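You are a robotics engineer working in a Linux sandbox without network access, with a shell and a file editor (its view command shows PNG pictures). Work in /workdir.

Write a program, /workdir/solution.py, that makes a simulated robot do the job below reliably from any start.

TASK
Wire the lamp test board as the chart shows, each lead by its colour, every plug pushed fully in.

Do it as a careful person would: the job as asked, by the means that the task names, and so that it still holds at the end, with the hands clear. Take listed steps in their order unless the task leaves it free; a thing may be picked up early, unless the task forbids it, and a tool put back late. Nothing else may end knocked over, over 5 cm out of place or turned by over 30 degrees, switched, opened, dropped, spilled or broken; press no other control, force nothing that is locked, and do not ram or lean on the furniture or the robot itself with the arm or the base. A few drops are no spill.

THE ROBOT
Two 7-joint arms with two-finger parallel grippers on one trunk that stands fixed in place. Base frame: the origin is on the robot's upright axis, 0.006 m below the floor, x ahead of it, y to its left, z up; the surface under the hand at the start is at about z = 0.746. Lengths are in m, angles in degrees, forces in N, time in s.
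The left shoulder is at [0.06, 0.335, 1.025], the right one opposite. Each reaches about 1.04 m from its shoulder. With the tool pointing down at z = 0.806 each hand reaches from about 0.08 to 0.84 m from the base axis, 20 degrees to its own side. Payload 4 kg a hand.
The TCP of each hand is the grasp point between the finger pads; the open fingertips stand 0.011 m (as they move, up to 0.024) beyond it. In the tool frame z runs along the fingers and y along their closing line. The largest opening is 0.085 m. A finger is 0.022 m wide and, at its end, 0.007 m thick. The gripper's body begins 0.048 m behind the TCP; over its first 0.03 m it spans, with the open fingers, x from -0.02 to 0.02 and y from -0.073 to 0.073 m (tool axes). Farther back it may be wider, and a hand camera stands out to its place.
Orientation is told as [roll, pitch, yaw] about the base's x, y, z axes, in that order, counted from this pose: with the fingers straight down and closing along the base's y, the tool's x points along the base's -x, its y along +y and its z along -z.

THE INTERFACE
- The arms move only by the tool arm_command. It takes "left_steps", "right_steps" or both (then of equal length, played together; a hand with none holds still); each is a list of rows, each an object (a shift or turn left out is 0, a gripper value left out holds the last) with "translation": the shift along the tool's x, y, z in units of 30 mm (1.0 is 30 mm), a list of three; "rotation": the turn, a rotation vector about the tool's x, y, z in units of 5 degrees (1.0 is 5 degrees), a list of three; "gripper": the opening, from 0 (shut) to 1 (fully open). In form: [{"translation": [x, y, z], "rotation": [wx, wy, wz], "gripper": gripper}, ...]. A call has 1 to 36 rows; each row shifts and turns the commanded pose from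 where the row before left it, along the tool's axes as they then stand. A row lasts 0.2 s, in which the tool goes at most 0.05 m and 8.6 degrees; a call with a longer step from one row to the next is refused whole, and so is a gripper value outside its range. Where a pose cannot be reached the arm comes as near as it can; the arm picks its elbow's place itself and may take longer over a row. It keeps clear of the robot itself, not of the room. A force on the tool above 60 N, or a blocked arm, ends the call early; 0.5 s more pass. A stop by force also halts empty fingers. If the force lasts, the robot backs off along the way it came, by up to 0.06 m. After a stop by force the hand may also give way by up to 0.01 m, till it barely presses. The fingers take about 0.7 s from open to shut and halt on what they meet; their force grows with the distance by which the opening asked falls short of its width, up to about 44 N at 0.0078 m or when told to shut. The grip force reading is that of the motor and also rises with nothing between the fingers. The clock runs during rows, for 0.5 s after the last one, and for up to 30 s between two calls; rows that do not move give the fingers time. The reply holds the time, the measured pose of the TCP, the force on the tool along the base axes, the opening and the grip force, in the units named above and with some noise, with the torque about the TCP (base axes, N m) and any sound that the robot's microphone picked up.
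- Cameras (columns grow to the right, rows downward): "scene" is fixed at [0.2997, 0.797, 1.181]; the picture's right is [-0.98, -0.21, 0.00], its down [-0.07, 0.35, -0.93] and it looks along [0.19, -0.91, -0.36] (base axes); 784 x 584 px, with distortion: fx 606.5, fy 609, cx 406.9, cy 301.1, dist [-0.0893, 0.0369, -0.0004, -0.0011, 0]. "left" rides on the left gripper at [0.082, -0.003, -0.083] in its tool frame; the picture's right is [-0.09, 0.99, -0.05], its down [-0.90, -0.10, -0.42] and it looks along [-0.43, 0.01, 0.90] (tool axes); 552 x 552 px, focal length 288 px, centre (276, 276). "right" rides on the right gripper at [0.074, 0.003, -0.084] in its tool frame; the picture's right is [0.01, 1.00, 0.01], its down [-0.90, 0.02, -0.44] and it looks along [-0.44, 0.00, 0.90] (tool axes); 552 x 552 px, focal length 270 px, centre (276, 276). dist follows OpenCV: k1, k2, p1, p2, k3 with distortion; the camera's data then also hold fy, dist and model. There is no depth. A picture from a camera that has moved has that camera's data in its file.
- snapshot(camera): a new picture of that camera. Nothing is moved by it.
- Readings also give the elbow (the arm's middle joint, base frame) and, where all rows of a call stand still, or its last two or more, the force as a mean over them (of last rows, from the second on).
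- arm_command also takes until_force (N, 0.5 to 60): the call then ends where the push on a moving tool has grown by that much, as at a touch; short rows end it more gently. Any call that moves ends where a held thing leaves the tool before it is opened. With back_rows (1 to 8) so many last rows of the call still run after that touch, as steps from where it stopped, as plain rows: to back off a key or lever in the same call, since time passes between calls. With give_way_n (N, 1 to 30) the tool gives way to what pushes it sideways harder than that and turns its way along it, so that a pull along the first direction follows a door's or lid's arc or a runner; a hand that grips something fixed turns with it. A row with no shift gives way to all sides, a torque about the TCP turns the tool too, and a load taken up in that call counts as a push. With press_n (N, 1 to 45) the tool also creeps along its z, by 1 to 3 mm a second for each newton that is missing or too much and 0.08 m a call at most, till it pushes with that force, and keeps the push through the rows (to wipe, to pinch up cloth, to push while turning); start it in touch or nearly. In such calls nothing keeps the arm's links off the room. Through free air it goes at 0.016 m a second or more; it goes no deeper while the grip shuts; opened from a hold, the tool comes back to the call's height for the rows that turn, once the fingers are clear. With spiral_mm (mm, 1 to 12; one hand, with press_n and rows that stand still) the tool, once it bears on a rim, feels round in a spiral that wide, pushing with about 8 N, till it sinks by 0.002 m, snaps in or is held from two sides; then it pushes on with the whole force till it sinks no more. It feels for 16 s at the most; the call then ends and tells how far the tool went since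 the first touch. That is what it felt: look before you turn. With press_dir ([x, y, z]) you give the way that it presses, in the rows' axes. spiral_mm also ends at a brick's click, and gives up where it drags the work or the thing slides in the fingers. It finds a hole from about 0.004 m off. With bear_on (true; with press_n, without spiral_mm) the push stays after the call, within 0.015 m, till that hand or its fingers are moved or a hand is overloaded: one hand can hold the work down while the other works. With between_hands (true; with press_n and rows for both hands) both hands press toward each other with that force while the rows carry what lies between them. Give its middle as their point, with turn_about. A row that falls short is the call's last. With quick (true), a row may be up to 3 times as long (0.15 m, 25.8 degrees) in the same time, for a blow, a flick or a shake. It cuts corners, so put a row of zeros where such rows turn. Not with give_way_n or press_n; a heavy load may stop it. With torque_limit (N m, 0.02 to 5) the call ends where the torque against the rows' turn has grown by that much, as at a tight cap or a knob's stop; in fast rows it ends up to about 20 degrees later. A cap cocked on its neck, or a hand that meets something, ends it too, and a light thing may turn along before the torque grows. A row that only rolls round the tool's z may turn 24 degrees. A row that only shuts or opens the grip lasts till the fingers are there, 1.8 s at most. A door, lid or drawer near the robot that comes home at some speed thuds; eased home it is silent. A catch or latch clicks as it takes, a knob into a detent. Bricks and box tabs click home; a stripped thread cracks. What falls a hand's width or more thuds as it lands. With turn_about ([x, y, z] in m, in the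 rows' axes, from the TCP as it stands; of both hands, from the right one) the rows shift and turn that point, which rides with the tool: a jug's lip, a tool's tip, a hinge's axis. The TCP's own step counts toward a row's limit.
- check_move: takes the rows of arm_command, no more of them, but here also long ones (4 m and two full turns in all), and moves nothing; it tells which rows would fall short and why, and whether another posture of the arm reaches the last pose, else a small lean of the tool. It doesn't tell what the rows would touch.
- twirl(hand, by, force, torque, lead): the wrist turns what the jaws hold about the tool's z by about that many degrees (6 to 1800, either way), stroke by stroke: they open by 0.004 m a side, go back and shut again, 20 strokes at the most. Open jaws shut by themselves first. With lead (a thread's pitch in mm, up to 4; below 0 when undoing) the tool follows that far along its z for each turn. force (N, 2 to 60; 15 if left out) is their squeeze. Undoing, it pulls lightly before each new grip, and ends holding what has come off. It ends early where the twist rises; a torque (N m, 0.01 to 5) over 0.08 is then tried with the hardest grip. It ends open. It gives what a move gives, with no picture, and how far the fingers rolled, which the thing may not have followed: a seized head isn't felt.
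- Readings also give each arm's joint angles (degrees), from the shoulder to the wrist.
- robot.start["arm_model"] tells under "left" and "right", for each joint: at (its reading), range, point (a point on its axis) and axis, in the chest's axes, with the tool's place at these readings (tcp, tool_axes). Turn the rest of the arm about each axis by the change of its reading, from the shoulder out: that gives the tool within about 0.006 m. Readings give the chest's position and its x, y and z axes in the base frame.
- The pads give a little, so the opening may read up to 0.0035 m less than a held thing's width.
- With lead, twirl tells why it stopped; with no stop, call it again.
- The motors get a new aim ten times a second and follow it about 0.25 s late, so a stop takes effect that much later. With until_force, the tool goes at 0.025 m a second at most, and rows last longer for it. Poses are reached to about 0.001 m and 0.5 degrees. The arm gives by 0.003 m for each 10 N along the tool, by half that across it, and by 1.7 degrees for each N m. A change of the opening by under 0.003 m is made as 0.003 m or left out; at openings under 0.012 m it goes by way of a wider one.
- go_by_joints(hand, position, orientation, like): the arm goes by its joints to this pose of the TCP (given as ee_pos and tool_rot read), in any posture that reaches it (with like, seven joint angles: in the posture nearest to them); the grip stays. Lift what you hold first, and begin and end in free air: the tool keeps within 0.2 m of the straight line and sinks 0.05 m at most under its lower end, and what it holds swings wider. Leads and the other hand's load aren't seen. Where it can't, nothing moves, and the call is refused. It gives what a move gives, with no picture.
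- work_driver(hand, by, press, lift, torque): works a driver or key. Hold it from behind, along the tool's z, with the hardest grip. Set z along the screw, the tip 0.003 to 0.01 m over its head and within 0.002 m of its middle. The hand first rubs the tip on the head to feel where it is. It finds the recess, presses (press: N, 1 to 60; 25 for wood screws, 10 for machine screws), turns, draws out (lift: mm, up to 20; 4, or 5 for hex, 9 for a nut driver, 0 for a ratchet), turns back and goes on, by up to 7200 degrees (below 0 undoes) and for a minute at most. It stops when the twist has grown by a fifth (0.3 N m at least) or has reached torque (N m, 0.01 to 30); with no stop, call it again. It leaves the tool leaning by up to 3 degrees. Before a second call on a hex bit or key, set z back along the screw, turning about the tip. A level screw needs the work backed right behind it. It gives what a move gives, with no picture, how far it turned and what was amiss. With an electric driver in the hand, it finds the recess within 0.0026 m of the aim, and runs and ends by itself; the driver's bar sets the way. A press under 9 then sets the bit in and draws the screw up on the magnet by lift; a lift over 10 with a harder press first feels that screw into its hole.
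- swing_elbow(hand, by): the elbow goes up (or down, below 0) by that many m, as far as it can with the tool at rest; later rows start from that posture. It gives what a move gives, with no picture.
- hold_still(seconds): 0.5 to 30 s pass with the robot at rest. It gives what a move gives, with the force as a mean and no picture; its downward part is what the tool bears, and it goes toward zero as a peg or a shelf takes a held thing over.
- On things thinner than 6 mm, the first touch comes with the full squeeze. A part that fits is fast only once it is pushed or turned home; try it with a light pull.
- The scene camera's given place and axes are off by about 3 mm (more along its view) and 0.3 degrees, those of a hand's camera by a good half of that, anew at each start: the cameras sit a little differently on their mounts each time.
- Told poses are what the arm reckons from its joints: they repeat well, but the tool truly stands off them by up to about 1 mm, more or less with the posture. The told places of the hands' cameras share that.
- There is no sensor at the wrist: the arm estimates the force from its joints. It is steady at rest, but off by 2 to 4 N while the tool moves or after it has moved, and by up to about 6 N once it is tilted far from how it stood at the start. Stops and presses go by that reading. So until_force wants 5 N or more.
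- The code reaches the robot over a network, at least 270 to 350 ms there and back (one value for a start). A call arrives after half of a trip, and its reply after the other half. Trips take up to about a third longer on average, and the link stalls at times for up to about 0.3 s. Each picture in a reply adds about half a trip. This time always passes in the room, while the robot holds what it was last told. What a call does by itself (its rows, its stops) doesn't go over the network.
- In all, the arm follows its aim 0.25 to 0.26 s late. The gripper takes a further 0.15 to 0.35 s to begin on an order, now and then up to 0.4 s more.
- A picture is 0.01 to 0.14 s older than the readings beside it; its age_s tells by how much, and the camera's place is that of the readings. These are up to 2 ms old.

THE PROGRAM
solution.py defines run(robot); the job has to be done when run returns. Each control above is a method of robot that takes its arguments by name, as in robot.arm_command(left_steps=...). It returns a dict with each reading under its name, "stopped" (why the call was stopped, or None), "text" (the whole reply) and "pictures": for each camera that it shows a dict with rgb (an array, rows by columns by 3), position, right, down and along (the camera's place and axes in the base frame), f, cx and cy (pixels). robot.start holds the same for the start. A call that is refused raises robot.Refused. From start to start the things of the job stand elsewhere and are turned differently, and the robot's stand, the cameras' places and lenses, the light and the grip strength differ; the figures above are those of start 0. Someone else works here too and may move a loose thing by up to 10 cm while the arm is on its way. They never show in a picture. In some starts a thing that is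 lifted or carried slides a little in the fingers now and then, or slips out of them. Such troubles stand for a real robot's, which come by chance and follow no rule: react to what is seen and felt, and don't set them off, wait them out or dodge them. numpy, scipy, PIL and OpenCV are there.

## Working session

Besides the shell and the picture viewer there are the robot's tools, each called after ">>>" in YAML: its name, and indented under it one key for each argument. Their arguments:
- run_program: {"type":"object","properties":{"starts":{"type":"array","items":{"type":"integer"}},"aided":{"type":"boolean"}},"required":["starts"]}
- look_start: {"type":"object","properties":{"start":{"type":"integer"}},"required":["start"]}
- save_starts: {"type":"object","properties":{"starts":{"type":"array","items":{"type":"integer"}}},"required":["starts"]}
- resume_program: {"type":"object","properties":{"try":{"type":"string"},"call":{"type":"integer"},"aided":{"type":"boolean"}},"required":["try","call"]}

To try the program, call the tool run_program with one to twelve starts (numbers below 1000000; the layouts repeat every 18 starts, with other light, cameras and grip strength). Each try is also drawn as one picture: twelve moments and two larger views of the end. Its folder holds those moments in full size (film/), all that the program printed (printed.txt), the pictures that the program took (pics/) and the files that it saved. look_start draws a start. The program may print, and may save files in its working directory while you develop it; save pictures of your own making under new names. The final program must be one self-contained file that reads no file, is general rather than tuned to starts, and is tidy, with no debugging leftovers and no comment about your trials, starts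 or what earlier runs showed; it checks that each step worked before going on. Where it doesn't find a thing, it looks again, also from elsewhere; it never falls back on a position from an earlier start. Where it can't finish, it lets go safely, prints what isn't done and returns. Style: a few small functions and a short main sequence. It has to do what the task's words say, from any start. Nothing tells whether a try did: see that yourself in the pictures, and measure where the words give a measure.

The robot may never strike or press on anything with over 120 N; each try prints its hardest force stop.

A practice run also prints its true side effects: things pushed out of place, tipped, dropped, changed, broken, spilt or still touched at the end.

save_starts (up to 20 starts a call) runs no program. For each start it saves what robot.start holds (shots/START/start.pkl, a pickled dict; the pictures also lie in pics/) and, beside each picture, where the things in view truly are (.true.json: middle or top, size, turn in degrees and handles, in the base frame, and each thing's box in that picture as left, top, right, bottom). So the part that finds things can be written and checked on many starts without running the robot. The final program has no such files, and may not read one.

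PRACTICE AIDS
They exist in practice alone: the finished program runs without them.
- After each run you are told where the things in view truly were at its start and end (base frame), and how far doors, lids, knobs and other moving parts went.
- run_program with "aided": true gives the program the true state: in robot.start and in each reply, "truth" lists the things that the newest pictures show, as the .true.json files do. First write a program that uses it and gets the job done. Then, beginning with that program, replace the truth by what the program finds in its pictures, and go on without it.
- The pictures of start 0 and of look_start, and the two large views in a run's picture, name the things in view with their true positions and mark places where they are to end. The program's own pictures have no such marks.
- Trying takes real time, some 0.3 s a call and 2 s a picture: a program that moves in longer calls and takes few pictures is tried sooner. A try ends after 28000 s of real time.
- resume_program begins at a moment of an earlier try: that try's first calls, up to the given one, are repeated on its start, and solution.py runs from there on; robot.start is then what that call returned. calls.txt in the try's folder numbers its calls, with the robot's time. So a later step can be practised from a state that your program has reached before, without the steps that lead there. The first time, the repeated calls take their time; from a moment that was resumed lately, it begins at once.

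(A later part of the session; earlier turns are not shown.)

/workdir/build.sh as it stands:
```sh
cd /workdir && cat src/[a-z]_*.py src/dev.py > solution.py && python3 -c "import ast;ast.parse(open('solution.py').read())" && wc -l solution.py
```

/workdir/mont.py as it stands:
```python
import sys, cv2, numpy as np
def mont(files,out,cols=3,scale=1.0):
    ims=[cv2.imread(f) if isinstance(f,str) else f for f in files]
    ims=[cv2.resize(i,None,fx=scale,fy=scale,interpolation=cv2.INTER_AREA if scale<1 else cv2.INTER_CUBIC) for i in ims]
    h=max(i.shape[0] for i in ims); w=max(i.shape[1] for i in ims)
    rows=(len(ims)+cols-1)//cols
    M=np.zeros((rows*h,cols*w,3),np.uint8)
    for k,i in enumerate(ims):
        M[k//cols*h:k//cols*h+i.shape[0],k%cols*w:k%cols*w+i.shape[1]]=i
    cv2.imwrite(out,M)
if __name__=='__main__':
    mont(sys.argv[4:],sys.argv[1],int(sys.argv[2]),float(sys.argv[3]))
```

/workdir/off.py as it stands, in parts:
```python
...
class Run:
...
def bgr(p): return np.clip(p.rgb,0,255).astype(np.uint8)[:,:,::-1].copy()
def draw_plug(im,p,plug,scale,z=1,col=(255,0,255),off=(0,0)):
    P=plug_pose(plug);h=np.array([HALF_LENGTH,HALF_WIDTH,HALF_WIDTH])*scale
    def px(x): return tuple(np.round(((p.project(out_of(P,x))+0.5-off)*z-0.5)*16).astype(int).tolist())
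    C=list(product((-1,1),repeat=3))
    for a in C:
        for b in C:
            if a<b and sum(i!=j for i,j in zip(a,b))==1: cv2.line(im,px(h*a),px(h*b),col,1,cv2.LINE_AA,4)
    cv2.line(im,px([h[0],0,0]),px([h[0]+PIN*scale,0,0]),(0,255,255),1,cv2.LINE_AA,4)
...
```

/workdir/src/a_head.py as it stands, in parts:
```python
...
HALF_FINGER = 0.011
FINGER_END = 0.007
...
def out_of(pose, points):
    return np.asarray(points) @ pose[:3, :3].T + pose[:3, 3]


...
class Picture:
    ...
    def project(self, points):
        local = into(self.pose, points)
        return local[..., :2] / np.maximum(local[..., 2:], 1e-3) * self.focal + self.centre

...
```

```bash
cd /workdir && for s in 45 57; do echo == $s; grep -E "TROUBLE|HOME|LEAD|TAKEN|gap|variant" runs/020_start$s/log.txt | cut -c1-130 | head -90; done
```

```text
== 45
[p19] LEAD orange
[p23] TAKEN orange right socket 12 side -1
[p24] TROUBLE the left hand did not arrive
[p28] LEAD orange
[p32] TAKEN orange right socket 12 side -1
[p33]   NOT HOME [-19.  -1.   2.] -5.0
[p35]   gap orange 0.94 [-2.2  0.2  0.  -1.1  0.  -4.7]
[p35]   HOME [-20.  -0.   3.] -0.7
[p40] TAKEN orange right socket 13 side -1
[p41]   NOT HOME [-20.  -1.   4.] -4.9
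[p43]   gap orange 0.97 [-1.5  0.2  0.   0.2  0.   4.1]
[p43]   gap orange 0.96 [-3.4  0.7  0.  -0.2  0.   5.6]
[p43]   NOT HOME [-18.  -1.   1.] -3.9
[p45]   gap orange 0.95 [-1.  -0.1  0.  -0.1  0.  -0. ]
[p45]   gap orange 0.94 [-1.7  0.2  0.  -0.1  0.  -4.8]
[p45]   HOME [-17.  -1.   5.] -2.7
[p49] LEAD purple
[p53] TAKEN purple right socket 11 side 1
[p54]   NOT HOME [-12.  -2.   3.] -4.0
[p56]   gap purple 0.91 [-5.   0.4  0.  -0.9  0.  -1.2]
[p56]   gap orange 1.02 [-0.9 -0.2  0.  -0.3  0.  -0. ]
[p56]   NOT HOME [-23.  -1.   2.] -4.3
[p58]   gap purple 0.84 [-2.9  0.6  0.  -0.1  0.   4.9]
[p58]   gap orange 0.97 [-1.3  0.3  0.   0.3  0.  -1.5]
[p58]   HOME [-22.  -2.   4.] -1.2
[p63] TAKEN purple right socket 9 side -1
[p64]   HOME [-22.  -2.   1.] -6.7
[p68] LEAD blue
[p72] TAKEN blue right socket 10 side 1
[p73]   NOT HOME [-22.  -3.   2.] -5.2
[p75]   gap purple 0.9 [-1.2  0.3  0.   1.   0.   4.1]
[p75]   gap blue 1.02 [-1.5  0.9  0.  -1.   0.   7.2]
[p75]   gap purple 0.92 [-0.6  0.2  0.  -0.6  0.  -2. ]
[p75]   HOME [-14.  -3.   5.] 0.3
[p80] TAKEN blue right socket 8 side -1
[p81]   NOT HOME [-20.  -1.   2.] -5.4
[p83]   gap blue 1.02 [-2.3 -0.1  0.   0.4  0.  -4.9]
[p83]   gap purple 0.89 [-1.4 -0.1  0.  -0.5  0.  -8.8]
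[p83]   HOME [-17.  -3.   4.] 1.0
[p87] LEAD green
[p91] TAKEN green left socket 0 side -1
[p92]   NOT HOME [-13.   1.   2.] -5.3
[p94]   gap green 1.03 [-5.3 -0.2  0.   2.1  0.  -0.2]
[p94] TROUBLE the right hand did not arrive
[p99] TAKEN green left socket 1 side -1
[p100]   NOT HOME [-15.   0.   1.] -5.7
[p102]   gap green 1.08 [-6.1  1.   0.   0.7  0.   8.8]
[p102]   gap green 1.02 [-4.6  0.2  0.  -0.1  0.   0.1]
[p102] TROUBLE the right hand did not arrive
[p111] LEAD yellow
[p115] TAKEN yellow left socket 3 side -1
[p116]   NOT HOME [-19.   2.   0.] -4.7
[p118]   gap yellow 1.16 [-3.7 -0.4  0.   0.5  0.  -0.5]
[p118]   HOME [-24.   2.   2.] -3.0
[p123] TAKEN yellow left socket 6 side -1
[p124]   HOME [-24.  -0.  -0.] -2.7
[p133] LEAD white
[p137] TAKEN white left socket 4 side -1
[p138]   HOME [-24.   0.  -0.] -5.1
[p143] TAKEN white left socket 7 side -1
[p144]   HOME [-24.   2.   3.] -3.2
[p148] LEAD red
[p152] TAKEN red left socket 2 side -1
[p153]   NOT HOME [-18.   1.   2.] -5.6
[p155]   gap green 1.05 [-0.5  1.3  0.  -0.5  0.   8.8]
[p155]   gap red 1.24 [-0.4  0.2  0.  -0.2  0.  -1.7]
[p155]   gap yellow 1.13 [ 0.7  0.8  0.  -0.9  0.  -2. ]
[p155]   NOT HOME [-21.   2.   3.] -4.1
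[p157]   gap green 1.09 [ 2.2  1.3  0.  -1.6  0.   8.9]
[p157]   gap red 1.22 [ 3.6  0.2  0.  -0.8  0.  -4.2]
[p157]   gap yellow 1.14 [ 3.2  0.5  0.  -2.4  0.   1.3]
[p157]   HOME [-17.   2.   4.] -3.2
[p166] TROUBLE the fingers came down on something
[p175] TAKEN red left socket 5 side -1
[p176]   HOME [-19.   1.   3.] -1.1
[p177]   gap green 1.03 [ 8.1  2.   0.  -2.7  0.   8.9]
[p177]   gap green 1.01 [ 6.7  1.8  0.  -2.8  0.   0.6]
[p177]   gap red 1.23 [ 7.2  1.4  0.  -3.7  0.  -0.8]
[p178]   gap yellow 1.08 [ 5.7  1.   0.  -2.9  0.   0.8]
[p178]   gap white 1.26 [ 3.1  1.2  0.  -4.3  0.   7.2]
[p178]   gap red 1.2 [ 0.3  0.9  0.  -2.2  0.  -2.6]
[p179]   gap yellow 0.99 [-1.4  1.5  0.  -4.   0.  -4.4]
[p179]   gap white 1.28 [-4.5  1.1  0.  -5.1  0.   0.5]
[p179]   gap blue 1.22 [-6.9  1.1  0.  -3.8  0.  -5.3]
[p180]   gap purple 0.69 [-10.1   1.5   0.   -3.3   0.    2.2]
[p180]   gap blue 0.82 [-11.6   1.6   0.   -3.7   0.   -4.4]
[p180]   gap purple 0.78 [-14.9   1.8   0.   -4.6   0.   -0.1]
[p181]   gap purple 0.92 [-14.6   1.5   0.   -3.9   0.   10.4]
[p181]   gap orange 1.0 [-16.4   1.5   0.   -3.3   0.    3.6]
[p181]   gap orange 1.03 [-19.3   1.7   0.   -3.3   0.   -7.2]
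== 57
[p19] LEAD purple
[p23] TAKEN purple left socket 11 side 1
[p24]   HOME [ 0. -0.  0.] 1.1
[p29] TAKEN purple left socket 9 side -1
[p30]   HOME [-14.  -0.   2.] 1.9
[p34] LEAD blue
[p38] TAKEN blue right socket 10 side 1
[p39]   HOME [ 0.  0. -1.] 1.9
[p44] TAKEN blue left socket 8 side -1
[p45]   HOME [-2.  0.  0.] 1.4
[p49] LEAD orange
[p53] TAKEN orange right socket 13 side 1
[p54]   HOME [0. 0. 0.] 1.1
[p59] TAKEN orange right socket 12 side -1
[p60]   HOME [0. 0. 0.] -0.3
[p64] LEAD white
[p68] TAKEN white left socket 7 side 1
[p69]   HOME [0. 0. 0.] -0.2
[p74] TAKEN white left socket 4 side -1
[p75]   HOME [-9.  2.  1.] 1.2
[p79] LEAD green
[p83] TAKEN green left socket 0 side -1
[p84] TROUBLE the right hand did not arrive
[p88] LEAD yellow
[p92] TAKEN yellow left socket 6 side 1
[p92] TROUBLE the lead is caught
[p96] LEAD yellow
[p100] TAKEN yellow left socket 6 side 1
[p100] TROUBLE the lead is caught
[p104] LEAD green
[p108] TAKEN green left socket 0 side -1
[p109]   HOME [0. 0. 0.] 1.1
[p114] TAKEN green left socket 1 side -1
[p115] TROUBLE the right hand did not arrive
[p120] TAKEN green left socket 1 side -1
[p121]   HOME [0. 0. 0.] 1.2
[p125] LEAD red
[p129] TAKEN red left socket 2 side -1
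[p130]   HOME [-4. -1.  1.] 1.9
[p135] TAKEN red left socket 5 side -1
[p136]   NOT HOME [-34.   1.   6.] -3.0
[p138]   gap white 1.23 [-0.5  1.3  0.   2.   0.  10.6]
[p138]   gap red 0.03 [-5.8 -2.1  0.   6.5  0.   0.1]
[p138] TROUBLE the red plug did not stay in
[p142] TROUBLE no red plug could be taken
[p146] TROUBLE no red plug could be taken
[p150] LEAD yellow
[p154] TAKEN yellow left socket 6 side 1
[p154] TROUBLE the lead is caught
[p158] LEAD yellow
[p162] TAKEN yellow left socket 6 side 1
[p162] TROUBLE the lead is caught
[p166] LEAD yellow
[p170] TAKEN yellow left socket 6 side 1
[p170] TROUBLE the lead is caught
[p174] LEAD yellow
[p178] TAKEN yellow left socket 6 side 1
[p178] TROUBLE the lead is caught
[p182] LEAD yellow
[p186] TAKEN yellow left socket 6 side 1
[p186] TROUBLE the lead is caught
[p190] LEAD yellow
[p194] TROUBLE the fingers did not shut on the yellow plug alone
[p198] LEAD yellow
[p202] TAKEN yellow left socket 6 side 1
[p203]   HOME [-8.  2.  1.] 0.3
[p208] TAKEN yellow left socket 3 side -1
[p208] TROUBLE the lead is caught
[p212] TROUBLE no red plug could be taken
[p216] TROUBLE no red plug could be taken
[p220] TROUBLE no red plug could be taken
[p224] TROUBLE no red plug could be taken
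[p228] TROUBLE no red plug could be taken
```

View /workdir/runs/020_start58/film.png

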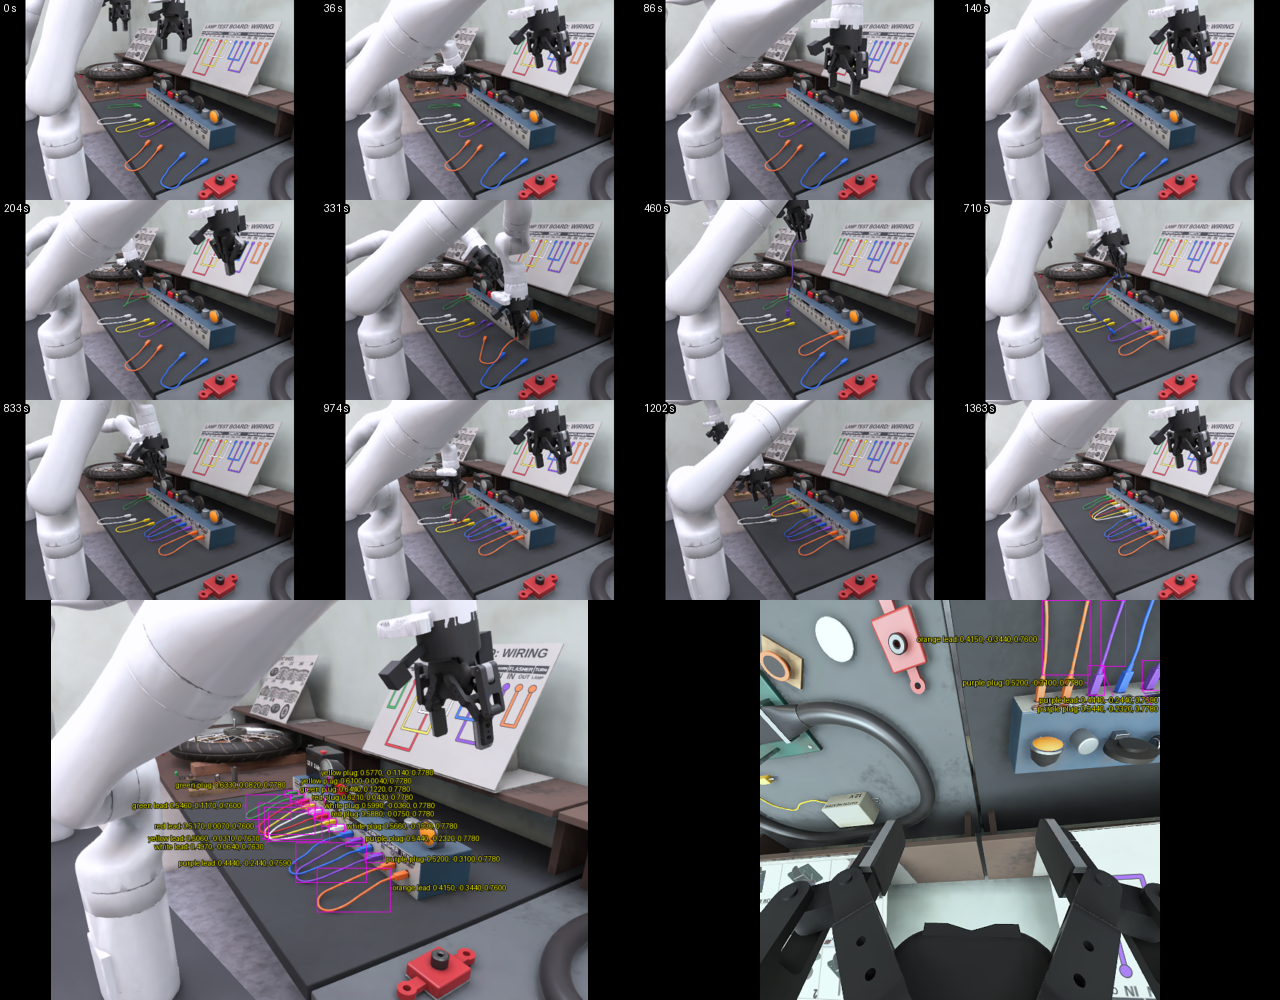

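```bash
cd /workdir && grep -E "^\[p(24|33|35)\]" runs/020_start45/log.txt | cut -c1-250
```

```text
[p24]   held 0.86 [ -46.  -198.6   95.7    0.     0.3    0. ] d [-0.2 -0.3 -0.4  0.   0.1  0. ]
[p24]   unmoved 0.002 [-0.2 -0.3 -0.3]
[p24]   board 7 of 14 7 [-0.2  0.3 -0. ] max 0.3
[p24]    cmd 135.9 r 5 {'until_force': 12} [ -34.5 -218.9   35.7] [  0.1 -16.2  -6.6] F [-2.  0.  0.] w 0.0112 q [ -4  46 -43 107  68  42  92] 
[p24]    cmd 140.8 l 14  [ -17.2 -107.5  194.9] [-44.6   0.   18.2] F [1. 2. 1.] w 0.0 q [-20  71 -92  95  75  46  84] 
[p24] TROUBLE the left hand did not arrive
[p24]    cmd 144.1 r 7 {'until_force': 12} [ -69.3 -218.5    8.2] [  0.  -16.2  -6.6] F [-0. -0.  2.] w 0.0112 q [  1  46 -39 114  75  37  80] 
[p24]    cmd 145.6 r 1  [ -69.4 -218.4    8.3] [  0.1 -16.2  -6.6] F [-0. -0.  3.] w 0.0224 q [  1  46 -39 114  75  37  80] 
[p24]    cmd 147.6 r 5  [ -85.8 -218.8   66.5] [  0.1 -16.2  -6.6] F [-1. -1.  0.] w 0.0224 q [ -3  39 -45 114  65  41  89] 
[p24]    cmd 149.3 r 4  [ -84.9 -219.2  220.2] [  0.1 -16.2  -6.6] F [-1. -1.  0.] w 0.0224 q [-15  27 -62 101  42  60 112] 
[p24]    park 153.1 r [ -73   55 -112   98   63   95  125] [ 0.144 -0.659  1.273] 
[p24]    cmd 157.2 l 13  [-110.2  388.1  239.8] [-0.2  0.1 -7.1] F [-1. -0.  1.] w 0.0853 q [ -49   62 -100   76   64  105  154] 
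[p33]   held 0.82 [ -46.5 -199.2   95.4    0.    -0.2    0. ] d [-0.1 -0.6 -0.2  0.   0.   0. ]
[p33]   unmoved 0.0 [-0.1 -0.6 -0.3]
[p33]   board 7 of 14 7 [-0.5 -0.2 -0. ] max 0.6
[p33]    cmd 222.3 r 5 {'until_force': 12} [ -34.5 -216.7   34.4] [  0.  -15.7  -6.8] F [-2.  0.  0.] w 0.0112 q [ -7  50 -50 106  72  47  90] 
[p33]    cmd 226.5 l 14  [ -20.2 -110.3  196.8] [-44.3   0.1  17.9] F [0. 2. 2.] w 0.0 q [-19  71 -92  95  74  46  84] 
[p33]    cmd 229.2 l 9  [   5.  -160.9   85.4] [-44.8   0.2  17.8] F [1. 2. 2.] w 0.0 q [-11  80 -81  92  88  36  78] 
[p33]    cmd 230.6 l 3  [   5.4 -160.7   79.2] [-45.5  -0.2  17.8] F [2. 2. 8.] w 0.0 q [-11  80 -80  93  90  35  77] 
[p33]    cmd 232.0 l 3  [   5.3 -160.7   79.3] [-46.1  -0.7  17.9] F [-0.  6. 25.] w 0.0 q [-12  80 -80  93  92  34  76] 
[p33]    cmd 236.7 r 3 {'press_n': 11, 'spiral_mm': 8} [ -19.7 -219.    34.6] [ -2.2 -14.2  -6.4] F [-0.  0. -1.] w 0.0112 q [ -6  52 -50 101  68  51  96] ['the right tool went since the first touch: [0.0064, -0.0006, 0.0007]', 'stopped in row 3 (rig
[p33]   felt 3.5 [-1.   1.2] False ): it sank and bears again, or is held fro
[p33]    press [0. 0. 0.] holder [-0. -1.  1.] to go 3.5 holder moved 0.0
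[p33]    cmd 238.1 l 3  [   8.3 -160.9   79.3] [-47.   -1.2  18.1] F [-4.  6. 18.] w 0.0 q [-12  80 -79  94  93  32  74] 
[p33]    press [ 1. -0. -0.] holder [-5.  3. 16.] to go 3.5 holder moved 0.2
[p33]    cmd 241.0 r 10  [ -18.9 -219.4   34.6] [ -2.1 -14.   -6.3] F [-5. -1.  1.] w 0.0112 q [ -6  52 -50 101  67  51  96] 
[p33]    press [-4. -1.  2.] holder [-2.  3. 26.] to go 2.6 holder moved 0.7
[p33]    cmd 243.8 r 10  [ -18.  -219.5   34.5] [ -2.1 -14.   -6.1] F [-7. -1.  1.] w 0.0112 q [ -6  51 -49 101  67  50  97] 
[p33]    press [-7. -1.  2.] holder [ 4. -0. 31.] to go 1.8 holder moved 0.8
[p33]    cmd 246.7 r 10  [ -17.3 -219.8   34.6] [ -2.6 -13.8  -6. ] F [-11.  -2.   1.] w 0.0116 q [ -6  51 -48 100  66  51  98] 
[p33]    press [-10.  -2.   2.] holder [ 7. -2. 33.] to go 1.0 holder moved 0.8
[p33]    cmd 249.6 r 10  [ -16.7 -219.4   34.2] [ -2.3 -13.5  -6. ] F [-12.  -2.   1.] w 0.0116 q [ -6  51 -48 100  65  50  99] 
[p33]    press [-12.  -3.   2.] holder [10. -1. 34.] to go 0.5 holder moved 0.9
[p33]    cmd 252.4 r 10  [ -15.3 -219.6   34. ] [ -2.2 -13.2  -6. ] F [-14.  -2.   0.] w 0.0116 q [ -6  51 -48 100  65  50 100] 
[p33]    press [-14.  -2.   1.] holder [12. -1. 35.] to go -0.9 holder moved 1.6
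[p33]    cmd 255.2 r 10  [ -14.3 -219.5   33.8] [ -2.5 -13.   -6. ] F [-18.  -2.  -1.] w 0.0116 q [ -5  51 -47  99  64  50 100] 
[p33]    press [-17.  -2.   0.] holder [16. -2. 35.] to go -1.9 holder moved 1.8
[p33]    cmd 258.1 r 10  [ -12.8 -219.6   33.6] [ -2.2 -12.9  -5.9] F [-20.  -1.   1.] w 0.0116 q [ -5  51 -47  99  63  50 101] 
[p33]    press [-20.  -1.   2.] holder [17. -2. 35.] to go -3.4 holder moved 2.0
[p33]    cmd 260.9 r 10  [ -11.3 -219.4   33.3] [ -2.  -12.8  -5.9] F [-20.  -0.   1.] w 0.0116 q [ -5  51 -46  99  63  50 102] 
[p33]    press [-19.  -1.   2.] holder [21. -1. 34.] to go -5.0 holder moved 1.8
[p33]   NOT HOME [-19.  -1.   2.] -5.0
[p33]    cmd 262.2 r 2  [ -14.7 -219.8   33.2] [ -2.4 -12.6  -5.7] F [-7. -1.  3.] w 0.0116 q [ -5  51 -46  99  63  50 102] 
[p33]    cmd 264.8 l 9  [ -18.7 -109.5  198.4] [-45.    0.1  18. ] F [1. 2. 1.] w 0.0 q [-20  70 -91  95  74  44  85] 
[p33]    cmd 266.7 r 1  [ -13.6 -219.5   33.3] [ -2.3 -12.8  -5.7] F [-1.  1.  1.] w 0.0224 q [ -5  51 -46  99  63  50 102] 
[p33]    cmd 268.5 r 5  [ -27.7 -217.6   91.3] [ -2.3 -12.8  -5.8] F [-0. -0.  0.] w 0.0224 q [ -7  45 -51  99  56  55 106] 
[p33]    park 272.1 l [ -74   54 -112   98   63   94  125] [0.1419 0.6589 1.2749] 
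[p33]    cmd 274.2 r 4  [ -60.5 -218.6  199.6] [ 0.1 -0.3 -6.5] F [-1. -1. -0.] w 0.0853 q [-13  42 -61  83  37  77 123] 
[p35]   gap orange 0.94 [-2.2  0.2  0.  -1.1  0.  -4.7]
[p35]    cmd 279.2 r 7  [ -35.4 -218.1   84.9] [  0.  -15.9  -5.6] F [-2. -0.  1.] w 0.0264 q [ -8  43 -50 104  61  48 101] 
[p35]    cmd 281.7 r 5 {'until_force': 15} [ -22.6 -218.6   43.7] [  0.  -16.   -5.6] F [-2. -0.  2.] w 0.0264 q [ -6  47 -45 104  66  44  98] 
[p35]    cmd 283.4 r 4 {'until_force': 8} [ -19.5 -219.    32.1] [  0.  -16.   -5.6] F [-0.  0.  2.] w 0.0264 q [ -5  48 -44 104  67  43  97] 
[p35]    cmd 285.0 r 1  [ -19.8 -218.2   32.9] [  0.1 -16.   -5.5] F [-0.  3.  2.] w 0.0112 q [ -5  48 -44 104  67  43  97] 
[p35]    cmd 290.0 l 15  [ -17.1 -107.5  198.4] [-45.   -0.1  19.2] F [0. 2. 1.] w 0.0 q [-20  70 -91  95  76  45  83] 
[p35]    cmd 293.4 l 9  [   5.6 -160.6   87. ] [-44.9  -0.1  19.1] F [3. 2. 2.] w 0.0 q [-11  79 -80  92  89  36  76] 
[p35]    cmd 294.8 l 3  [   5.  -160.5   78.9] [-45.2  -0.1  19.1] F [1. 3. 8.] w 0.0 q [-11  79 -79  92  90  35  75] 
[p35]    cmd 296.2 l 3  [   5.  -160.5   79. ] [-45.9  -0.5  19.1] F [ 1.  6. 23.] w 0.0 q [-11  79 -79  93  92  34  74] 
[p35]    press [0. 0. 0.] holder [-2.  4. 21.] to go 2.3 holder moved 0.0
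[p35]    cmd 299.1 r 10  [ -19.3 -218.4   32.7] [  0.  -16.2  -5.4] F [-5. -0.  2.] w 0.0116 q [ -5  48 -43 104  67  42  97] 
[p35]    press [-6. -2.  1.] holder [-0.  2. 29.] to go 1.8 holder moved 0.2
[p35]    cmd 301.9 r 10  [ -18.8 -218.4   32.6] [  0.  -15.9  -5.4] F [-9.  1.  4.] w 0.0112 q [ -5  48 -43 104  66  42  98] 
[p35]    press [-11.   0.   3.] holder [ 6. -2. 30.] to go 1.3 holder moved 0.4
[p35]    cmd 304.7 r 10  [ -18.3 -218.2   32.6] [  0.  -15.4  -5.6] F [-11.  -2.   2.] w 0.0116 q [ -5  48 -43 103  65  42  99] 
[p35]    press [-13.  -3.   1.] holder [10. -1. 34.] to go 0.8 holder moved 0.4
[p35]    cmd 307.6 r 10  [ -17.7 -218.4   32.3] [  0.  -15.5  -5.4] F [-16.  -1.   3.] w 0.0116 q [ -4  48 -42 103  65  42  99] 
[p35]    press [-17.  -3.   2.] holder [14. -2. 34.] to go 0.2 holder moved 0.9
[p35]    cmd 310.4 r 10  [ -16.8 -218.5   32.5] [  0.  -15.1  -5.3] F [-19.   1.   4.] w 0.0112 q [ -4  48 -42 102  64  42 101] ['heard: snap']
[p35]    press [-20.  -0.   3.] holder [16. -2. 35.] to go -0.7 holder moved 0.9
[p35]   HOME [-20.  -0.   3.] -0.7
[p35]    cmd 311.7 r 2  [ -18.6 -218.3   32.5] [  0.1 -15.3  -5.4] F [-3.  2.  2.] w 0.0112 q [ -4  48 -42 103  64  42 100] 
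[p35]    cmd 314.7 l 10  [ -18.8 -109.   199.7] [-45.    0.3  19.4] F [1. 3. 1.] w 0.0 q [-19  70 -91  96  75  44  82] 
[p35]    cmd 315.9 r 1  [ -16.5 -218.6   33. ] [  0.1 -15.3  -5.4] F [-1.  0.  1.] w 0.0224 q [ -4  48 -42 103  64  42 100] 
[p35]    cmd 317.7 r 5  [ -31.4 -218.5   91. ] [  0.1 -15.3  -5.4] F [-1. -1.  1.] w 0.0224 q [ -7  42 -47 103  56  47 106] 
[p35]    park 321.4 l [ -74   54 -112   98   63   94  125] [0.142  0.6589 1.2751] 
[p35]    cmd 323.6 r 4  [ -60.3 -218.7  200.8] [-0.2 -0.1 -5.6] F [-1.  1.  1.] w 0.0853 q [-12  41 -58  82  35  77 126] 
```

```bash
cd /workdir && for s in 45 46 56 57 51 58; do echo == $s; grep -B4 -E "TROUBLE the (left|right) hand did not" runs/020_start$s/log.txt | cut -c1-270 ; done
```

```text
== 45
[p24]   unmoved 0.002 [-0.2 -0.3 -0.3]
[p24]   board 7 of 14 7 [-0.2  0.3 -0. ] max 0.3
[p24]    cmd 135.9 r 5 {'until_force': 12} [ -34.5 -218.9   35.7] [  0.1 -16.2  -6.6] F [-2.  0.  0.] w 0.0112 q [ -4  46 -43 107  68  42  92] 
[p24]    cmd 140.8 l 14  [ -17.2 -107.5  194.9] [-44.6   0.   18.2] F [1. 2. 1.] w 0.0 q [-20  71 -92  95  75  46  84] 
[p24] TROUBLE the left hand did not arrive
--
[p94]    cmd 1274.3 l 5 {'until_force': 15} [-25.8 258.4  44.6] [  0.1 -16.    4.2] F [ 0. -1.  2.] w 0.026 q [-28  50 -52 107  71  43 112] 
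[p94]    cmd 1276.2 l 5 {'until_force': 8} [-22.5 258.6  33.4] [  0.2 -16.    4.2] F [-1. -0.  3.] w 0.026 q [-28  51 -51 107  72  42 111] 
[p94]    cmd 1277.6 l 1  [-22.7 258.8  33.3] [  0.2 -16.    4.2] F [-1. -0.  3.] w 0.0116 q [-28  51 -51 107  72  42 111] 
[p94]    cmd 1283.1 r 18  [-14.8 146.3 200.3] [ 45.1   0.2 -21.2] F [-2.  1.  1.] w 0.0 q [  0  70 -85  79  78  45  77] 
[p94] TROUBLE the right hand did not arrive
--
[p102]    cmd 1388.2 l 5 {'until_force': 15} [-24.8 219.   44.5] [ -0.1 -15.9   7.8] F [-2.  0.  1.] w 0.0264 q [ -8  39 -28 111  54  28 114] 
[p102]    cmd 1390.1 l 5 {'until_force': 8} [-22.2 219.3  33. ] [ -0.1 -15.9   7.8] F [-1. -0.  2.] w 0.0264 q [ -7  40 -26 111  55  27 112] 
[p102]    cmd 1391.5 l 1  [-22.2 219.1  32.8] [ -0.1 -15.9   7.4] F [-1.  0.  2.] w 0.0116 q [ -7  40 -26 111  55  27 112] 
[p102]    cmd 1397.1 r 17  [-15.7 106.9 197.4] [ 44.6   0.2 -17.4] F [-2.  1.  0.] w 0.0 q [ -6  70 -88  85  76  46  82] 
[p102] TROUBLE the right hand did not arrive
== 46
[p107]   unmoved 0.003 [ 0.   0.  -0.1]
[p107]   board 5 of 6 5 [-0.1  0.5  0. ] max 0.5
[p107]    cmd 1079.9 l 5 {'until_force': 12} [-36.3 229.7  36.7] [  0.1 -15.9   6.6] F [ 1.  1. -1.] w 0.0122 q [-45  59 -63 106  79  50 118] 
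[p107]    cmd 1085.8 r 20  [-15.  117.9 200.8] [ 45.   -0.2 -18.8] F [-2. -2. -3.] w 0.0 q [ 16  74 -84  57  75  49  88] 
[p107] TROUBLE the right hand did not arrive
--
[p150]   unmoved 0.001 [-0.4 -0.  -0.6]
[p150]   board 1 of 2 1 [ 0.2  0.4 -0. ] max 0.4
[p150]    cmd 1600.5 l 5 {'until_force': 12} [-36.1 187.4  36.2] [ -0.2 -15.9   6.5] F [-0.  2. -0.] w 0.0122 q [-39  57 -61 106  78  49 114] ['stops so far: 3']
[p150]    cmd 1606.4 r 20  [-15.1  75.4 197.9] [ 44.7  -0.4 -18.9] F [-0. -1. -2.] w 0.0 q [ 10  74 -85  64  76  48  87] ['stops so far: 3']
[p150] TROUBLE the right hand did not arrive
== 56
[p30]   unmoved 0.002 [ 0.2 -0.   0.2]
[p30]   board 4 of 13 4 [ 1.1 -0.3 -0.2] max 1.9
[p30]    cmd 227.7 l 5 {'until_force': 12} [-35.6 260.   34.4] [ -0.1 -15.7   0.4] F [-1.  0. -3.] w 0.0112 q [-18  60 -60  94  74  55 112] 
[p30]    cmd 232.8 r 16  [-17.3 149.8 195.1] [ 44.8   0.  -24.9] F [-3.  0. -2.] w 0.0 q [-10  72 -89  81  78  47  82] 
[p30] TROUBLE the right hand did not arrive
== 57
[p84]    cmd 852.2 l 5 {'until_force': 12} [-36.6 273.8  35.9] [  0.3 -16.3   6.8] F [ 1. -3.  1.] w 0.0121 q [-52  57 -63 111  80  48 120] 
[p84]    cmd 858.4 r 21  [-15.7 161.8 197. ] [ 44.9   0.1 -18.7] F [ 1. -2. -1.] w 0.0 q [ 21  73 -81  55  75  47  84] 
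[p84]    cmd 861.2 r 9  [  8.1 212.2  85.7] [ 44.9   0.1 -18.8] F [ 1. -1. -2.] w 0.0 q [ 29  85 -80  42  78  42  91] 
[p84]    cmd 864.4 r 8  [-20.6 164.3 197.8] [ 44.9   0.1 -18.7] F [-1. -2. -1.] w 0.0 q [ 22  74 -82  56  77  48  83] 
[p84] TROUBLE the right hand did not arrive
--
[p115]   unmoved 0.0 [-0.  -0.3 -0.1]
[p115]   board 3 of 5 3 [-0.1  0.6  0. ] max 0.6
[p115]    cmd 1132.6 l 5 {'until_force': 12} [-36.8 230.8  33.4] [ 0.  -8.9  6.7] F [-1.  0.  2.] w 0.0121 q [-46  64 -71 103  75  62 123] 
[p115]    cmd 1137.8 r 20  [-17.5 121.1 194.4] [ 44.5   0.  -18.7] F [-1. -2. -1.] w 0.0 q [ 15  73 -82  63  76  47  82] 
[p115] TROUBLE the right hand did not arrive
== 51
[p30]   unmoved 0.001 [-0.2  0.  -0.3]
[p30]   board 6 of 13 6 [ 0.2  0.6 -0.2] max 1.1
[p30]    cmd 240.1 l 5 {'until_force': 12} [-35.5 215.3  33.5] [  0.5 -16.3   6.7] F [-0.  0. -1.] w 0.0113 q [-30  48 -52 115  78  40 101] 
[p30]    cmd 245.5 r 18  [-14.9 103.9 193.9] [ 44.9  -0.1 -18.1] F [1. 0. 0.] w 0.0 q [  2  70 -84  80  79  44  77] 
[p30] TROUBLE the right hand did not arrive
--
[p45]   unmoved 0.038 [ 0.6 -0.1 -0.9]
[p45]   board 7 of 12 7 [ 0.3  0.4 -0.2] max 0.8
[p45]    cmd 387.7 l 5 {'until_force': 12} [-34.7  97.5  33.9] [ -0.1 -16.    7.1] F [-1.  1. -1.] w 0.0113 q [-13  50 -51 108  74  46  92] 
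[p45]    cmd 392.0 r 15  [-19.4 -11.5 194.4] [ 44.4   0.1 -17.7] F [ 0. -2. -1.] w 0.0 q [-14  72 -90  90  75  46  84] 
[p45] TROUBLE the right hand did not arrive
== 58
```

```bash
cd /workdir && grep -E "^\[p(155|157|158|16[0-9]|17[0-7])\]" runs/020_start45/log.txt | grep -vE "cmd|park|grasp|plug " | cut -c1-150; echo; grep -E "^\[p(92|135|136)\]" runs/020_start57/log.txt | cut -c1-330
```

```text
[p155]   gap green 1.05 [-0.5  1.3  0.  -0.5  0.   8.8]
[p155]   gap red 1.24 [-0.4  0.2  0.  -0.2  0.  -1.7]
[p155]   gap yellow 1.13 [ 0.7  0.8  0.  -0.9  0.  -2. ]
[p155]    press [0. 0. 0.] holder [ 1. -3. 21.] to go 1.7 holder moved 0.0
[p155]    press [-5.  1. -1.] holder [ 0. -2. 28.] to go 1.0 holder moved 0.3
[p155]    press [-10.   1.   2.] holder [ 5.  0. 31.] to go 0.5 holder moved 0.7
[p155]    press [-13.   1.   1.] holder [ 9.  2. 32.] to go -0.2 holder moved 1.0
[p155]    press [-15.   3.   0.] holder [13.  2. 34.] to go -1.3 holder moved 1.5
[p155]    press [-19.   2.   2.] holder [14.  2. 35.] to go -2.6 holder moved 2.0
[p155]    press [-21.   2.   3.] holder [19.  3. 34.] to go -4.1 holder moved 2.1
[p155]   NOT HOME [-21.   2.   3.] -4.1
[p157]   gap green 1.09 [ 2.2  1.3  0.  -1.6  0.   8.9]
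[p157]   gap red 1.22 [ 3.6  0.2  0.  -0.8  0.  -4.2]
[p157]   gap yellow 1.14 [ 3.2  0.5  0.  -2.4  0.   1.3]
[p157]    press [0. 0. 0.] holder [-2. -4. 16.] to go 1.3 holder moved 0.0
[p157]    press [-4.  1. -0.] holder [-1. -3. 26.] to go 0.8 holder moved 0.3
[p157]    press [-7.  1.  0.] holder [ 5.  0. 31.] to go 0.2 holder moved 0.6
[p157]    press [-10.   1.   1.] holder [ 7.  1. 33.] to go -1.1 holder moved 1.5
[p157]    press [-13.   2.   1.] holder [11.  2. 34.] to go -2.1 holder moved 1.9
[p157]    press [-17.   2.   4.] holder [13.  3. 34.] to go -3.2 holder moved 2.6
[p157]   HOME [-17.   2.   4.] -3.2
[p158]   board 1 of 1 2 [ 3.1  0.2 -0.1] max 3.2
[p158] lead red
[p162]   aside [-107.  121.    1.] [-167.  151.    1.]
[p166]   last look 0.91 1.21 [ 0.  -0.1  0. ]
[p166] TROUBLE the fingers came down on something
[p167]   board 1 of 1 3 [-0.  -0.1  0. ] max 0.1
[p167] lead red
[p171]   aside [-99. 128.   1.] [-159.  168.    1.]
[p175]   last look 1.01 1.1 [-0.5 -0.4 -0. ]
[p175] TAKEN red left socket 5 side -1
[p176]   held 0.9 [-46.1  79.6  96.2   0.    0.1   0. ] d [0.2 0.3 0.3 0.  0.  0. ]
[p176]   unmoved 0.001 [0.2 0.3 0.3]
[p176]   felt 5.2 [0.4 1.6] False : it sank and bears again, or is held from
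[p176]    press [-0.  0.  0.] holder [-1. -0.  2.] to go 5.2 holder moved 0.0
[p176]    press [ 1.  0. -1.] holder [-3. -3. 16.] to go 5.2 holder moved 0.6
[p176]    press [-2. -1. -0.] holder [-1. -3. 27.] to go 5.0 holder moved 0.6
[p176]    press [-8.  1.  2.] holder [ 1. -2. 32.] to go 4.4 holder moved 0.7
[p176]    press [-10.   1.   1.] holder [ 8.  2. 32.] to go 3.9 holder moved 0.7
[p176]    press [-13.   1.   2.] holder [11.  3. 33.] to go 3.5 holder moved 0.6
[p176]    press [-17.   1.   2.] holder [12.  1. 36.] to go 1.9 holder moved 0.9
[p176]    press [-19.   3.   3.] holder [18.  3. 35.] to go 0.8 holder moved 1.0
[p176]    press [-19.   1.   3.] holder [20.  2. 36.] to go -1.1 holder moved 0.9
[p176]   HOME [-19.   1.   3.] -1.1
[p177]   gap green 1.03 [ 8.1  2.   0.  -2.7  0.   8.9]
[p177]   gap green 1.01 [ 6.7  1.8  0.  -2.8  0.   0.6]
[p177]   gap red 1.23 [ 7.2  1.4  0.  -3.7  0.  -0.8]

[p92]   last look 1.23 1.28 [0.2 0.4 0. ]
[p92]    cmd 916.5 l 5 {'until_force': 15} [-97.6  -4.7  14.9] [  0.  -16.7 -23.3] F [ 0. -4.  2.] w 0.0239 q [-16  55 -56 114  84  41 112] 
[p92]    cmd 918.2 l 4 {'until_force': 8} [-93.8  -6.1   3.6] [  0.  -16.6 -22.8] F [ 1. -2.  3.] w 0.0239 q [-15  56 -55 113  86  41 110] 
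[p92]    cmd 920.0 l 1  [-93.9  -6.1   3.8] [  0.  -16.6 -22.8] F [ 1. -2.  3.] w 0.0121 q [-15  56 -55 113  86  41 110] 
[p92] TAKEN yellow left socket 6 side 1
[p92]    cmd 924.6 l 5 {'until_force': 12} [-94.1  -6.4  73.5] [ -0.1 -16.6 -22.8] F [ 1. -4.  1.] w 0.0121 q [-19  50 -63 111  72  46 121] 
[p92]    cmd 927.7 l 15 {'until_force': 12} [-93.4  -5.5 117.2] [ -0.1 -16.6 -22.7] F [ 2.  0. -5.] w 0.0121 q [-22  47 -68 108  65  51 128] ['stopped in row 3 (left hand): the force on the tool changed by as much as was asked; the commanded pose now li']
[p92] TROUBLE the lead is caught
[p92]    cmd 933.3 l 12 {'until_force': 12} [-94.2  -6.4  11.5] [  0.1 -16.9 -22.8] F [ 1. -0.  5.] w 0.0121 q [-15  55 -55 113  84  40 111] 
[p92]    cmd 934.8 l 1  [-94.   -6.5   9.7] [  0.3 -16.5 -22.8] F [ 1. -1.  1.] w 0.0223 q [-15  55 -55 113  84  41 111] 
[p92]    cmd 936.6 l 5  [-109.6    1.2   67.9] [  0.3 -16.5 -22.8] F [ 1. -2. -1.] w 0.0223 q [-19  48 -61 114  74  44 118] 
[p92]    cmd 940.1 l 12  [-110.5  389.   241.2] [-0.1  0.   6.9] F [ 2. -3. -0.] w 0.0851 q [-68  44 -77  84  43  85 164] 
[p135]   last look 0.58 0.73 [-2.6 -2.8  0. ]
[p135]    cmd 1348.2 l 5 {'until_force': 15} [-140.5  123.3   20.2] [  0.1 -21.9 137.5] F [-1. -1.  1.] w 0.0252 q [ 9 49 -9 91 18 62 14] 
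[p135]    cmd 1349.9 l 4 {'until_force': 8} [-143.3  126.5    9.3] [  0.1 -21.8 137.5] F [-1. -1.  3.] w 0.0252 q [ 9 50 -9 92 19 60 14] 
[p135]    cmd 1351.6 l 1  [-143.1  126.3    9.5] [  0.1 -21.8 137.5] F [-0. -1.  3.] w 0.0121 q [ 9 50 -9 92 19 60 14] 
[p135] TAKEN red left socket 5 side -1
[p135]    cmd 1355.2 l 4 {'until_force': 12} [-142.8  125.5   75.3] [  0.1 -21.8 137.5] F [ 1. -2.  0.] w 0.0121 q [  8  43 -10  90  17  68  16] 
[p135]    cmd 1359.8 l 19 {'until_force': 12} [-53.2  82.6  91.3] [ -0.2 -15.7   6.9] F [ 0. -2.  2.] w 0.0121 q [-15  38 -41 108  53  38 115] 
[p136]   held 0.52 [-53.6  82.   89.5   0.    8.4   0. ] d [-5.7 -0.6 -7.9  0.   8.7  0. ]
[p136]   unmoved 0.24 [-0.   0.3 -0. ]
[p136]   board 2 of 3 2 [ 0.4  0.  -0. ] max 0.5
[p136]    cmd 1364.3 l 4 {'until_force': 12} [-34.2  62.7  39.2] [-0.2 -6.9  6.6] F [-4. -3.  4.] w 0.0121 q [-13  50 -42  95  48  47 123] 
[p136]    cmd 1368.7 r 16  [-19.7 -46.  195.7] [ 44.5   0.1 -18.7] F [-0. -3. -0.] w 0.0 q [ -8  73 -89  83  76  47  85] 
[p136]    cmd 1371.4 r 9  [ 4.4  4.1 84.1] [ 44.9  -0.2 -18.6] F [-1. -3. -2.] w 0.0 q [ -1  82 -80  78  85  38  83] 
[p136]    cmd 1372.8 r 3  [ 4.6  3.9 83.7] [ 45.6  -0.3 -18.6] F [-3. -6. 13.] w 0.0 q [ -1  82 -80  78  86  36  82] 
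[p136]    cmd 1374.5 r 3  [ 4.6  3.9 83.8] [ 46.3  -0.8 -18.6] F [-1. -6. 23.] w 0.0 q [ -2  82 -80  79  88  36  81] 
[p136]    cmd 1378.5 l 3 {'press_n': 11, 'spiral_mm': 8} [-19.   59.8  43.4] [-0.1 -4.9  6.7] F [-0. -2.  2.] w 0.0121 q [-13  52 -43  89  46  53 128] ['the left tool went since the first touch: [0.0129, 0.0, 0.0035]', 'stopped in row 3 (left hand): it sank and bears again, or is held from two sides; the commanded pose is now th
[p136]   felt 5.9 [-3.6  4.2] False : it sank and bears again, or is held from
[p136]    press [0. 0. 0.] holder [ 0. -2.  3.] to go 5.9 holder moved 0.0
[p136]    cmd 1379.9 r 3  [ 4.9  4.  83.9] [ 47.   -1.  -18.7] F [-1. -5. 14.] w 0.0 q [ -2  82 -79  80  88  35  80] 
[p136]    press [ 0.  0. -1.] holder [-1. -3. 15.] to go 5.8 holder moved -0.1
[p136]    cmd 1382.8 l 10  [-18.4  59.9  43.6] [-0.1 -4.7  6.7] F [-4. -1.  3.] w 0.0121 q [-13  53 -43  88  45  53 128] 
[p136]    press [-4.  1.  1.] holder [-2. -3. 26.] to go 5.3 holder moved -0.1
[p136]    cmd 1385.6 l 10  [-18.4  59.9  43.3] [-0.2 -4.4  6.5] F [-9. -1.  3.] w 0.0121 q [-13  53 -43  88  45  53 128] 
[p136]    press [-9.  1.  1.] holder [ 4.  1. 30.] to go 5.3 holder moved -0.2
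[p136]    cmd 1388.5 l 10  [-18.3  59.9  43.4] [ 0.  -3.9  6.6] F [-14.  -1.   5.] w 0.0121 q [-13  53 -43  87  45  54 129] 
[p136]    press [-14.   2.   3.] holder [ 8.  2. 33.] to go 5.2 holder moved -0.2
[p136]    cmd 1391.3 l 10  [-18.2  60.1  43.2] [ 0.1 -3.5  6.4] F [-18.  -3.   7.] w 0.0121 q [-13  53 -43  87  44  55 130] 
[p136]    press [-18.  -0.   5.] holder [13.  3. 34.] to go 5.2 holder moved -0.2
[p136]    cmd 1394.2 l 10  [-18.2  60.1  43.3] [ 0.3 -2.9  6.4] F [-22.   0.   7.] w 0.0121 q [-12  54 -43  86  44  56 130] 
[p136]    press [-22.   3.   5.] holder [16.  3. 34.] to go 5.1 holder moved -0.3
[p136]    cmd 1397.1 l 10  [-18.1  60.2  43.4] [ 0.2 -2.4  6.1] F [-27.  -2.   7.] w 0.0121 q [-13  54 -44  85  43  56 131] 
[p136]    press [-27.   0.   5.] holder [19.  2. 34.] to go 5.0 holder moved -0.4
[p136]    cmd 1400.0 l 10  [-18.1  60.4  43.3] [ 0.3 -2.3  6.1] F [-32.  -1.   8.] w 0.0121 q [-12  54 -43  85  43  56 131] 
[p136]    press [-31.   1.   6.] holder [21.  3. 32.] to go 5.0 holder moved -0.4
[p136]    cmd 1402.9 l 10  [-17.9  60.5  43.5] [ 0.2 -1.5  6. ] F [-35.   0.   7.] w 0.0121 q [-13  54 -44  84  43  58 132] 
[p136]    press [-35.   3.   5.] holder [18. -1. 34.] to go 4.9 holder moved -0.3
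[p136]    cmd 1405.8 l 10  [-10.9  60.3  48.5] [ 0.2 -2.7  6.7] F [-31.  -0.  11.] w 0.0121 q [-12  54 -43  84  43  57 132] 
[p136]    press [-31.   2.   9.] holder [18.  1. 33.] to go -2.2 holder moved -1.2
[p136]    cmd 1408.7 l 10  [-10.4  60.1  48.2] [ 0.3 -2.3  6.6] F [-34.  -1.   8.] w 0.0121 q [-12  54 -43  83  43  58 132] 
[p136]    press [-34.   1.   6.] holder [16. -2. 34.] to go -2.7 holder moved -3.1
[p136]    cmd 1411.6 l 10  [-10.   60.5  48.3] [ 0.4 -1.9  6.5] F [-35.  -2.   8.] w 0.0121 q [-12  54 -43  82  42  58 132] 
[p136]    press [-34.   1.   6.] holder [19. -0. 33.] to go -3.0 holder moved -4.5
[p136]   NOT HOME [-34.   1.   6.] -3.0
[p136]    cmd 1413.1 l 3  [-9.9 61.3 47.5] [ 0.3 -1.8  6.4] F [-1. -2.  2.] w 0.0121 q [-12  54 -43  82  42  58 133] 
[p136]    cmd 1416.0 r 10  [-19.2 -46.2 198.2] [ 45.   -0.1 -18.6] F [-1. -2. -3.] w 0.0 q [ -8  72 -89  83  76  46  85] 
[p136]    cmd 1417.8 l 1  [-10.   61.8  47.1] [ 0.4 -1.7  6.5] F [ 2. -2.  1.] w 0.0223 q [-12  54 -43  82  42  58 133] 
[p136]    cmd 1420.2 l 4  [-10.6  61.7 105.7] [ 0.4 -1.7  6.5] F [-1. -2.  0.] w 0.0223 q [-13  50 -46  80  39  65 136] 
[p136]    park 1424.1 r [ -74   54 -112   99   63   94  125] [ 0.141  -0.6579  1.276 ] 
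[p136]    cmd 1425.8 l 4  [-59.4  62.8 199.3] [-0.2 -0.6  6.9] F [-1. -2.  0.] w 0.0851 q [-17  40 -51  81  31  74 137] 
```

```bash
cd /workdir && cat off.py vs.py mkres.py ed.py; ls runs/020_start57 runs/020_start57/film; du -sh runs; df -h . | tail -1
```

```text
import pickle, glob, json, sys, cv2, numpy as np
from mont import mont
import u
np.set_printoptions(suppress=True, linewidth=200, precision=4)
_STATE={}
for f in sorted(glob.glob('/workdir/src/[a-z]_*.py')): exec(compile(open(f).read(),f,'exec'))
def log(*a): print(*a)
def note(*a): pass
class Run:
    def __init__(s,d):
        s.d=d if d.startswith('runs') else 'runs/'+d
        s.meta,s.state=pickle.load(open(s.d+'/meta.pkl','rb'))
        s.files=sorted([f for f in glob.glob(s.d+'/pics/*.png') if 'scene' not in f and '/000_' not in f],key=lambda f:int(f.split('/')[-1].split('_')[0]))
        s.scale=s.state.get('scale',1)
    def __len__(s): return len(s.meta)
    def __getitem__(s,i):
        p=Picture(u.load(s.files[i])); p.pose=s.meta[i]['pose']; p.meta=s.meta[i]; p.index=i; return p
def bgr(p): return np.clip(p.rgb,0,255).astype(np.uint8)[:,:,::-1].copy()
def draw_plug(im,p,plug,scale,z=1,col=(255,0,255),off=(0,0)):
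    P=plug_pose(plug);h=np.array([HALF_LENGTH,HALF_WIDTH,HALF_WIDTH])*scale
    def px(x): return tuple(np.round(((p.project(out_of(P,x))+0.5-off)*z-0.5)*16).astype(int).tolist())
    C=list(product((-1,1),repeat=3))
    for a in C:
        for b in C:
            if a<b and sum(i!=j for i,j in zip(a,b))==1: cv2.line(im,px(h*a),px(h*b),col,1,cv2.LINE_AA,4)
    cv2.line(im,px([h[0],0,0]),px([h[0]+PIN*scale,0,0]),(0,255,255),1,cv2.LINE_AA,4)
PAL=np.array([[0,0,255],[0,140,255],[0,255,255],[0,200,0],[255,100,0],[255,0,160],[255,255,255],[40,40,40]],np.uint8)
"""vs.py run [first last]: top views of the scans with the fitted plugs"""
from off import *
ims=[]
for d in sys.argv[1].split(','):
  r=Run(d); lo,hi=(int(sys.argv[2]),int(sys.argv[3])) if len(sys.argv)>2 else (0,9999)
  for n in r.state['notes']:
    if n[0] in('scan','final') and lo<=n[1]<=hi:
        p=r[n[1]+(n[0]=='scan')];im=bgr(p)
        if n[0]=='scan':
            for q in n[4]: draw_plug(im,p,q,r.scale)
        im=im[:360,76:476].copy()
        cv2.putText(im,f'{n[1]} {n[2]}',(2,14),0,0.5,(0,255,255));ims.append(im)
mont(ims,'v/a.png',5,1)
"""mkres.py run picture_index main.py : builds solution.py for resume_program"""
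import sys,pickle,subprocess,numpy as np
meta,state=pickle.load(open(f'runs/{sys.argv[1]}/meta.pkl','rb'))
k=int(sys.argv[2])
H={m['hand']:(m['board'].tolist(),m['mount'].tolist()) for m in meta[:k+1]}
done=[n[3] for n in state.get('notes',[]) if n[0]=='seated' and n[1]<=k]
subprocess.run('sh build.sh',shell=True)
open('solution.py','a').write(f'''
def restored(robot):
    bench=Bench(robot); H={H}
    for h in bench.hands: h.board,h.mount_error=map(np.array,H[h.name])
    bench.scale=_STATE["scale"]={float(state['scale'])}; bench.done=set({[int(d) for d in done]})
    bench.chart=tuple("green green red yellow white red yellow white blue purple blue purple orange orange".split())
    return bench
'''+open(sys.argv[3]).read())
def sub(path, old, new):
    s=open(path).read(); assert s.count(old)==1,(path,old[:50],s.count(old)); open(path,'w').write(s.replace(old,new))
def between(path, a, b, new):
    s=open(path).read(); i=s.index(a); j=s.index(b,i) if b else len(s); open(path,'w').write(s[:i]+new+s[j:])
A,B,C,D,E,F,G=['/workdir/src/'+n+'.py' for n in 'a_head b_board c_chart d_plugs e_grasp f_insert g_main'.split()]
runs/020_start57:
calls.txt
film
film.png
log.txt
meta.pkl
pics
printed.txt
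solution.py

runs/020_start57/film:
00_0s.png
01_52s.png
02_105s.png
03_176s.png
04_294s.png
05_458s.png
06_709s.png
07_884s.png
08_1096s.png
09_1355s.png
10_1670s.png
11_2017s.png
1.1G	runs
/dev/vda        252G  2.7G   79G   4% /
```

```bash
cd /workdir && cat > vp.py <<'E'
"""vp.py run i,j,k [cols]: those pictures with the fitted plugs of their notes"""
from off import *
r=Run(sys.argv[1]); ims=[]
for i in map(int,sys.argv[2].split(',')):
    p=r[i]; im=bgr(p)
    for n in r.state['notes']:
        if n[0]=='scan' and n[1]<=i<n[1]+3:
            for q in n[4]: draw_plug(im,p,q,r.scale)
        if n[0]=='held' and n[1]==i: draw_plug(im,p,n[4],r.scale)
        if n[0]=='gap' and n[1]==i: draw_plug(im,p,n[3],r.scale)
        if n[0]=='grasp' and n[1]==i:
            c,pose,op,t=n[3]
            for s in(1,-1):
                pts=p.project(out_of(pose,[[a*HALF_FINGER,s*(op/2+b*FINGER_END),0] for a,b in[(1,0),(1,1),(-1,1),(-1,0)]]))
                cv2.polylines(im,[np.int32(pts)],True,(0,255,0),1)
    cv2.putText(im,str(i),(2,16),0,0.6,(0,255,255),2);ims.append(im[:400])
mont(ims,'v/a.png',int(sys.argv[3]) if len(sys.argv)>3 else 3,1)
E
python3 vp.py 020_start57 89,91,130,132,134,135
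```

```text
(no output)
```

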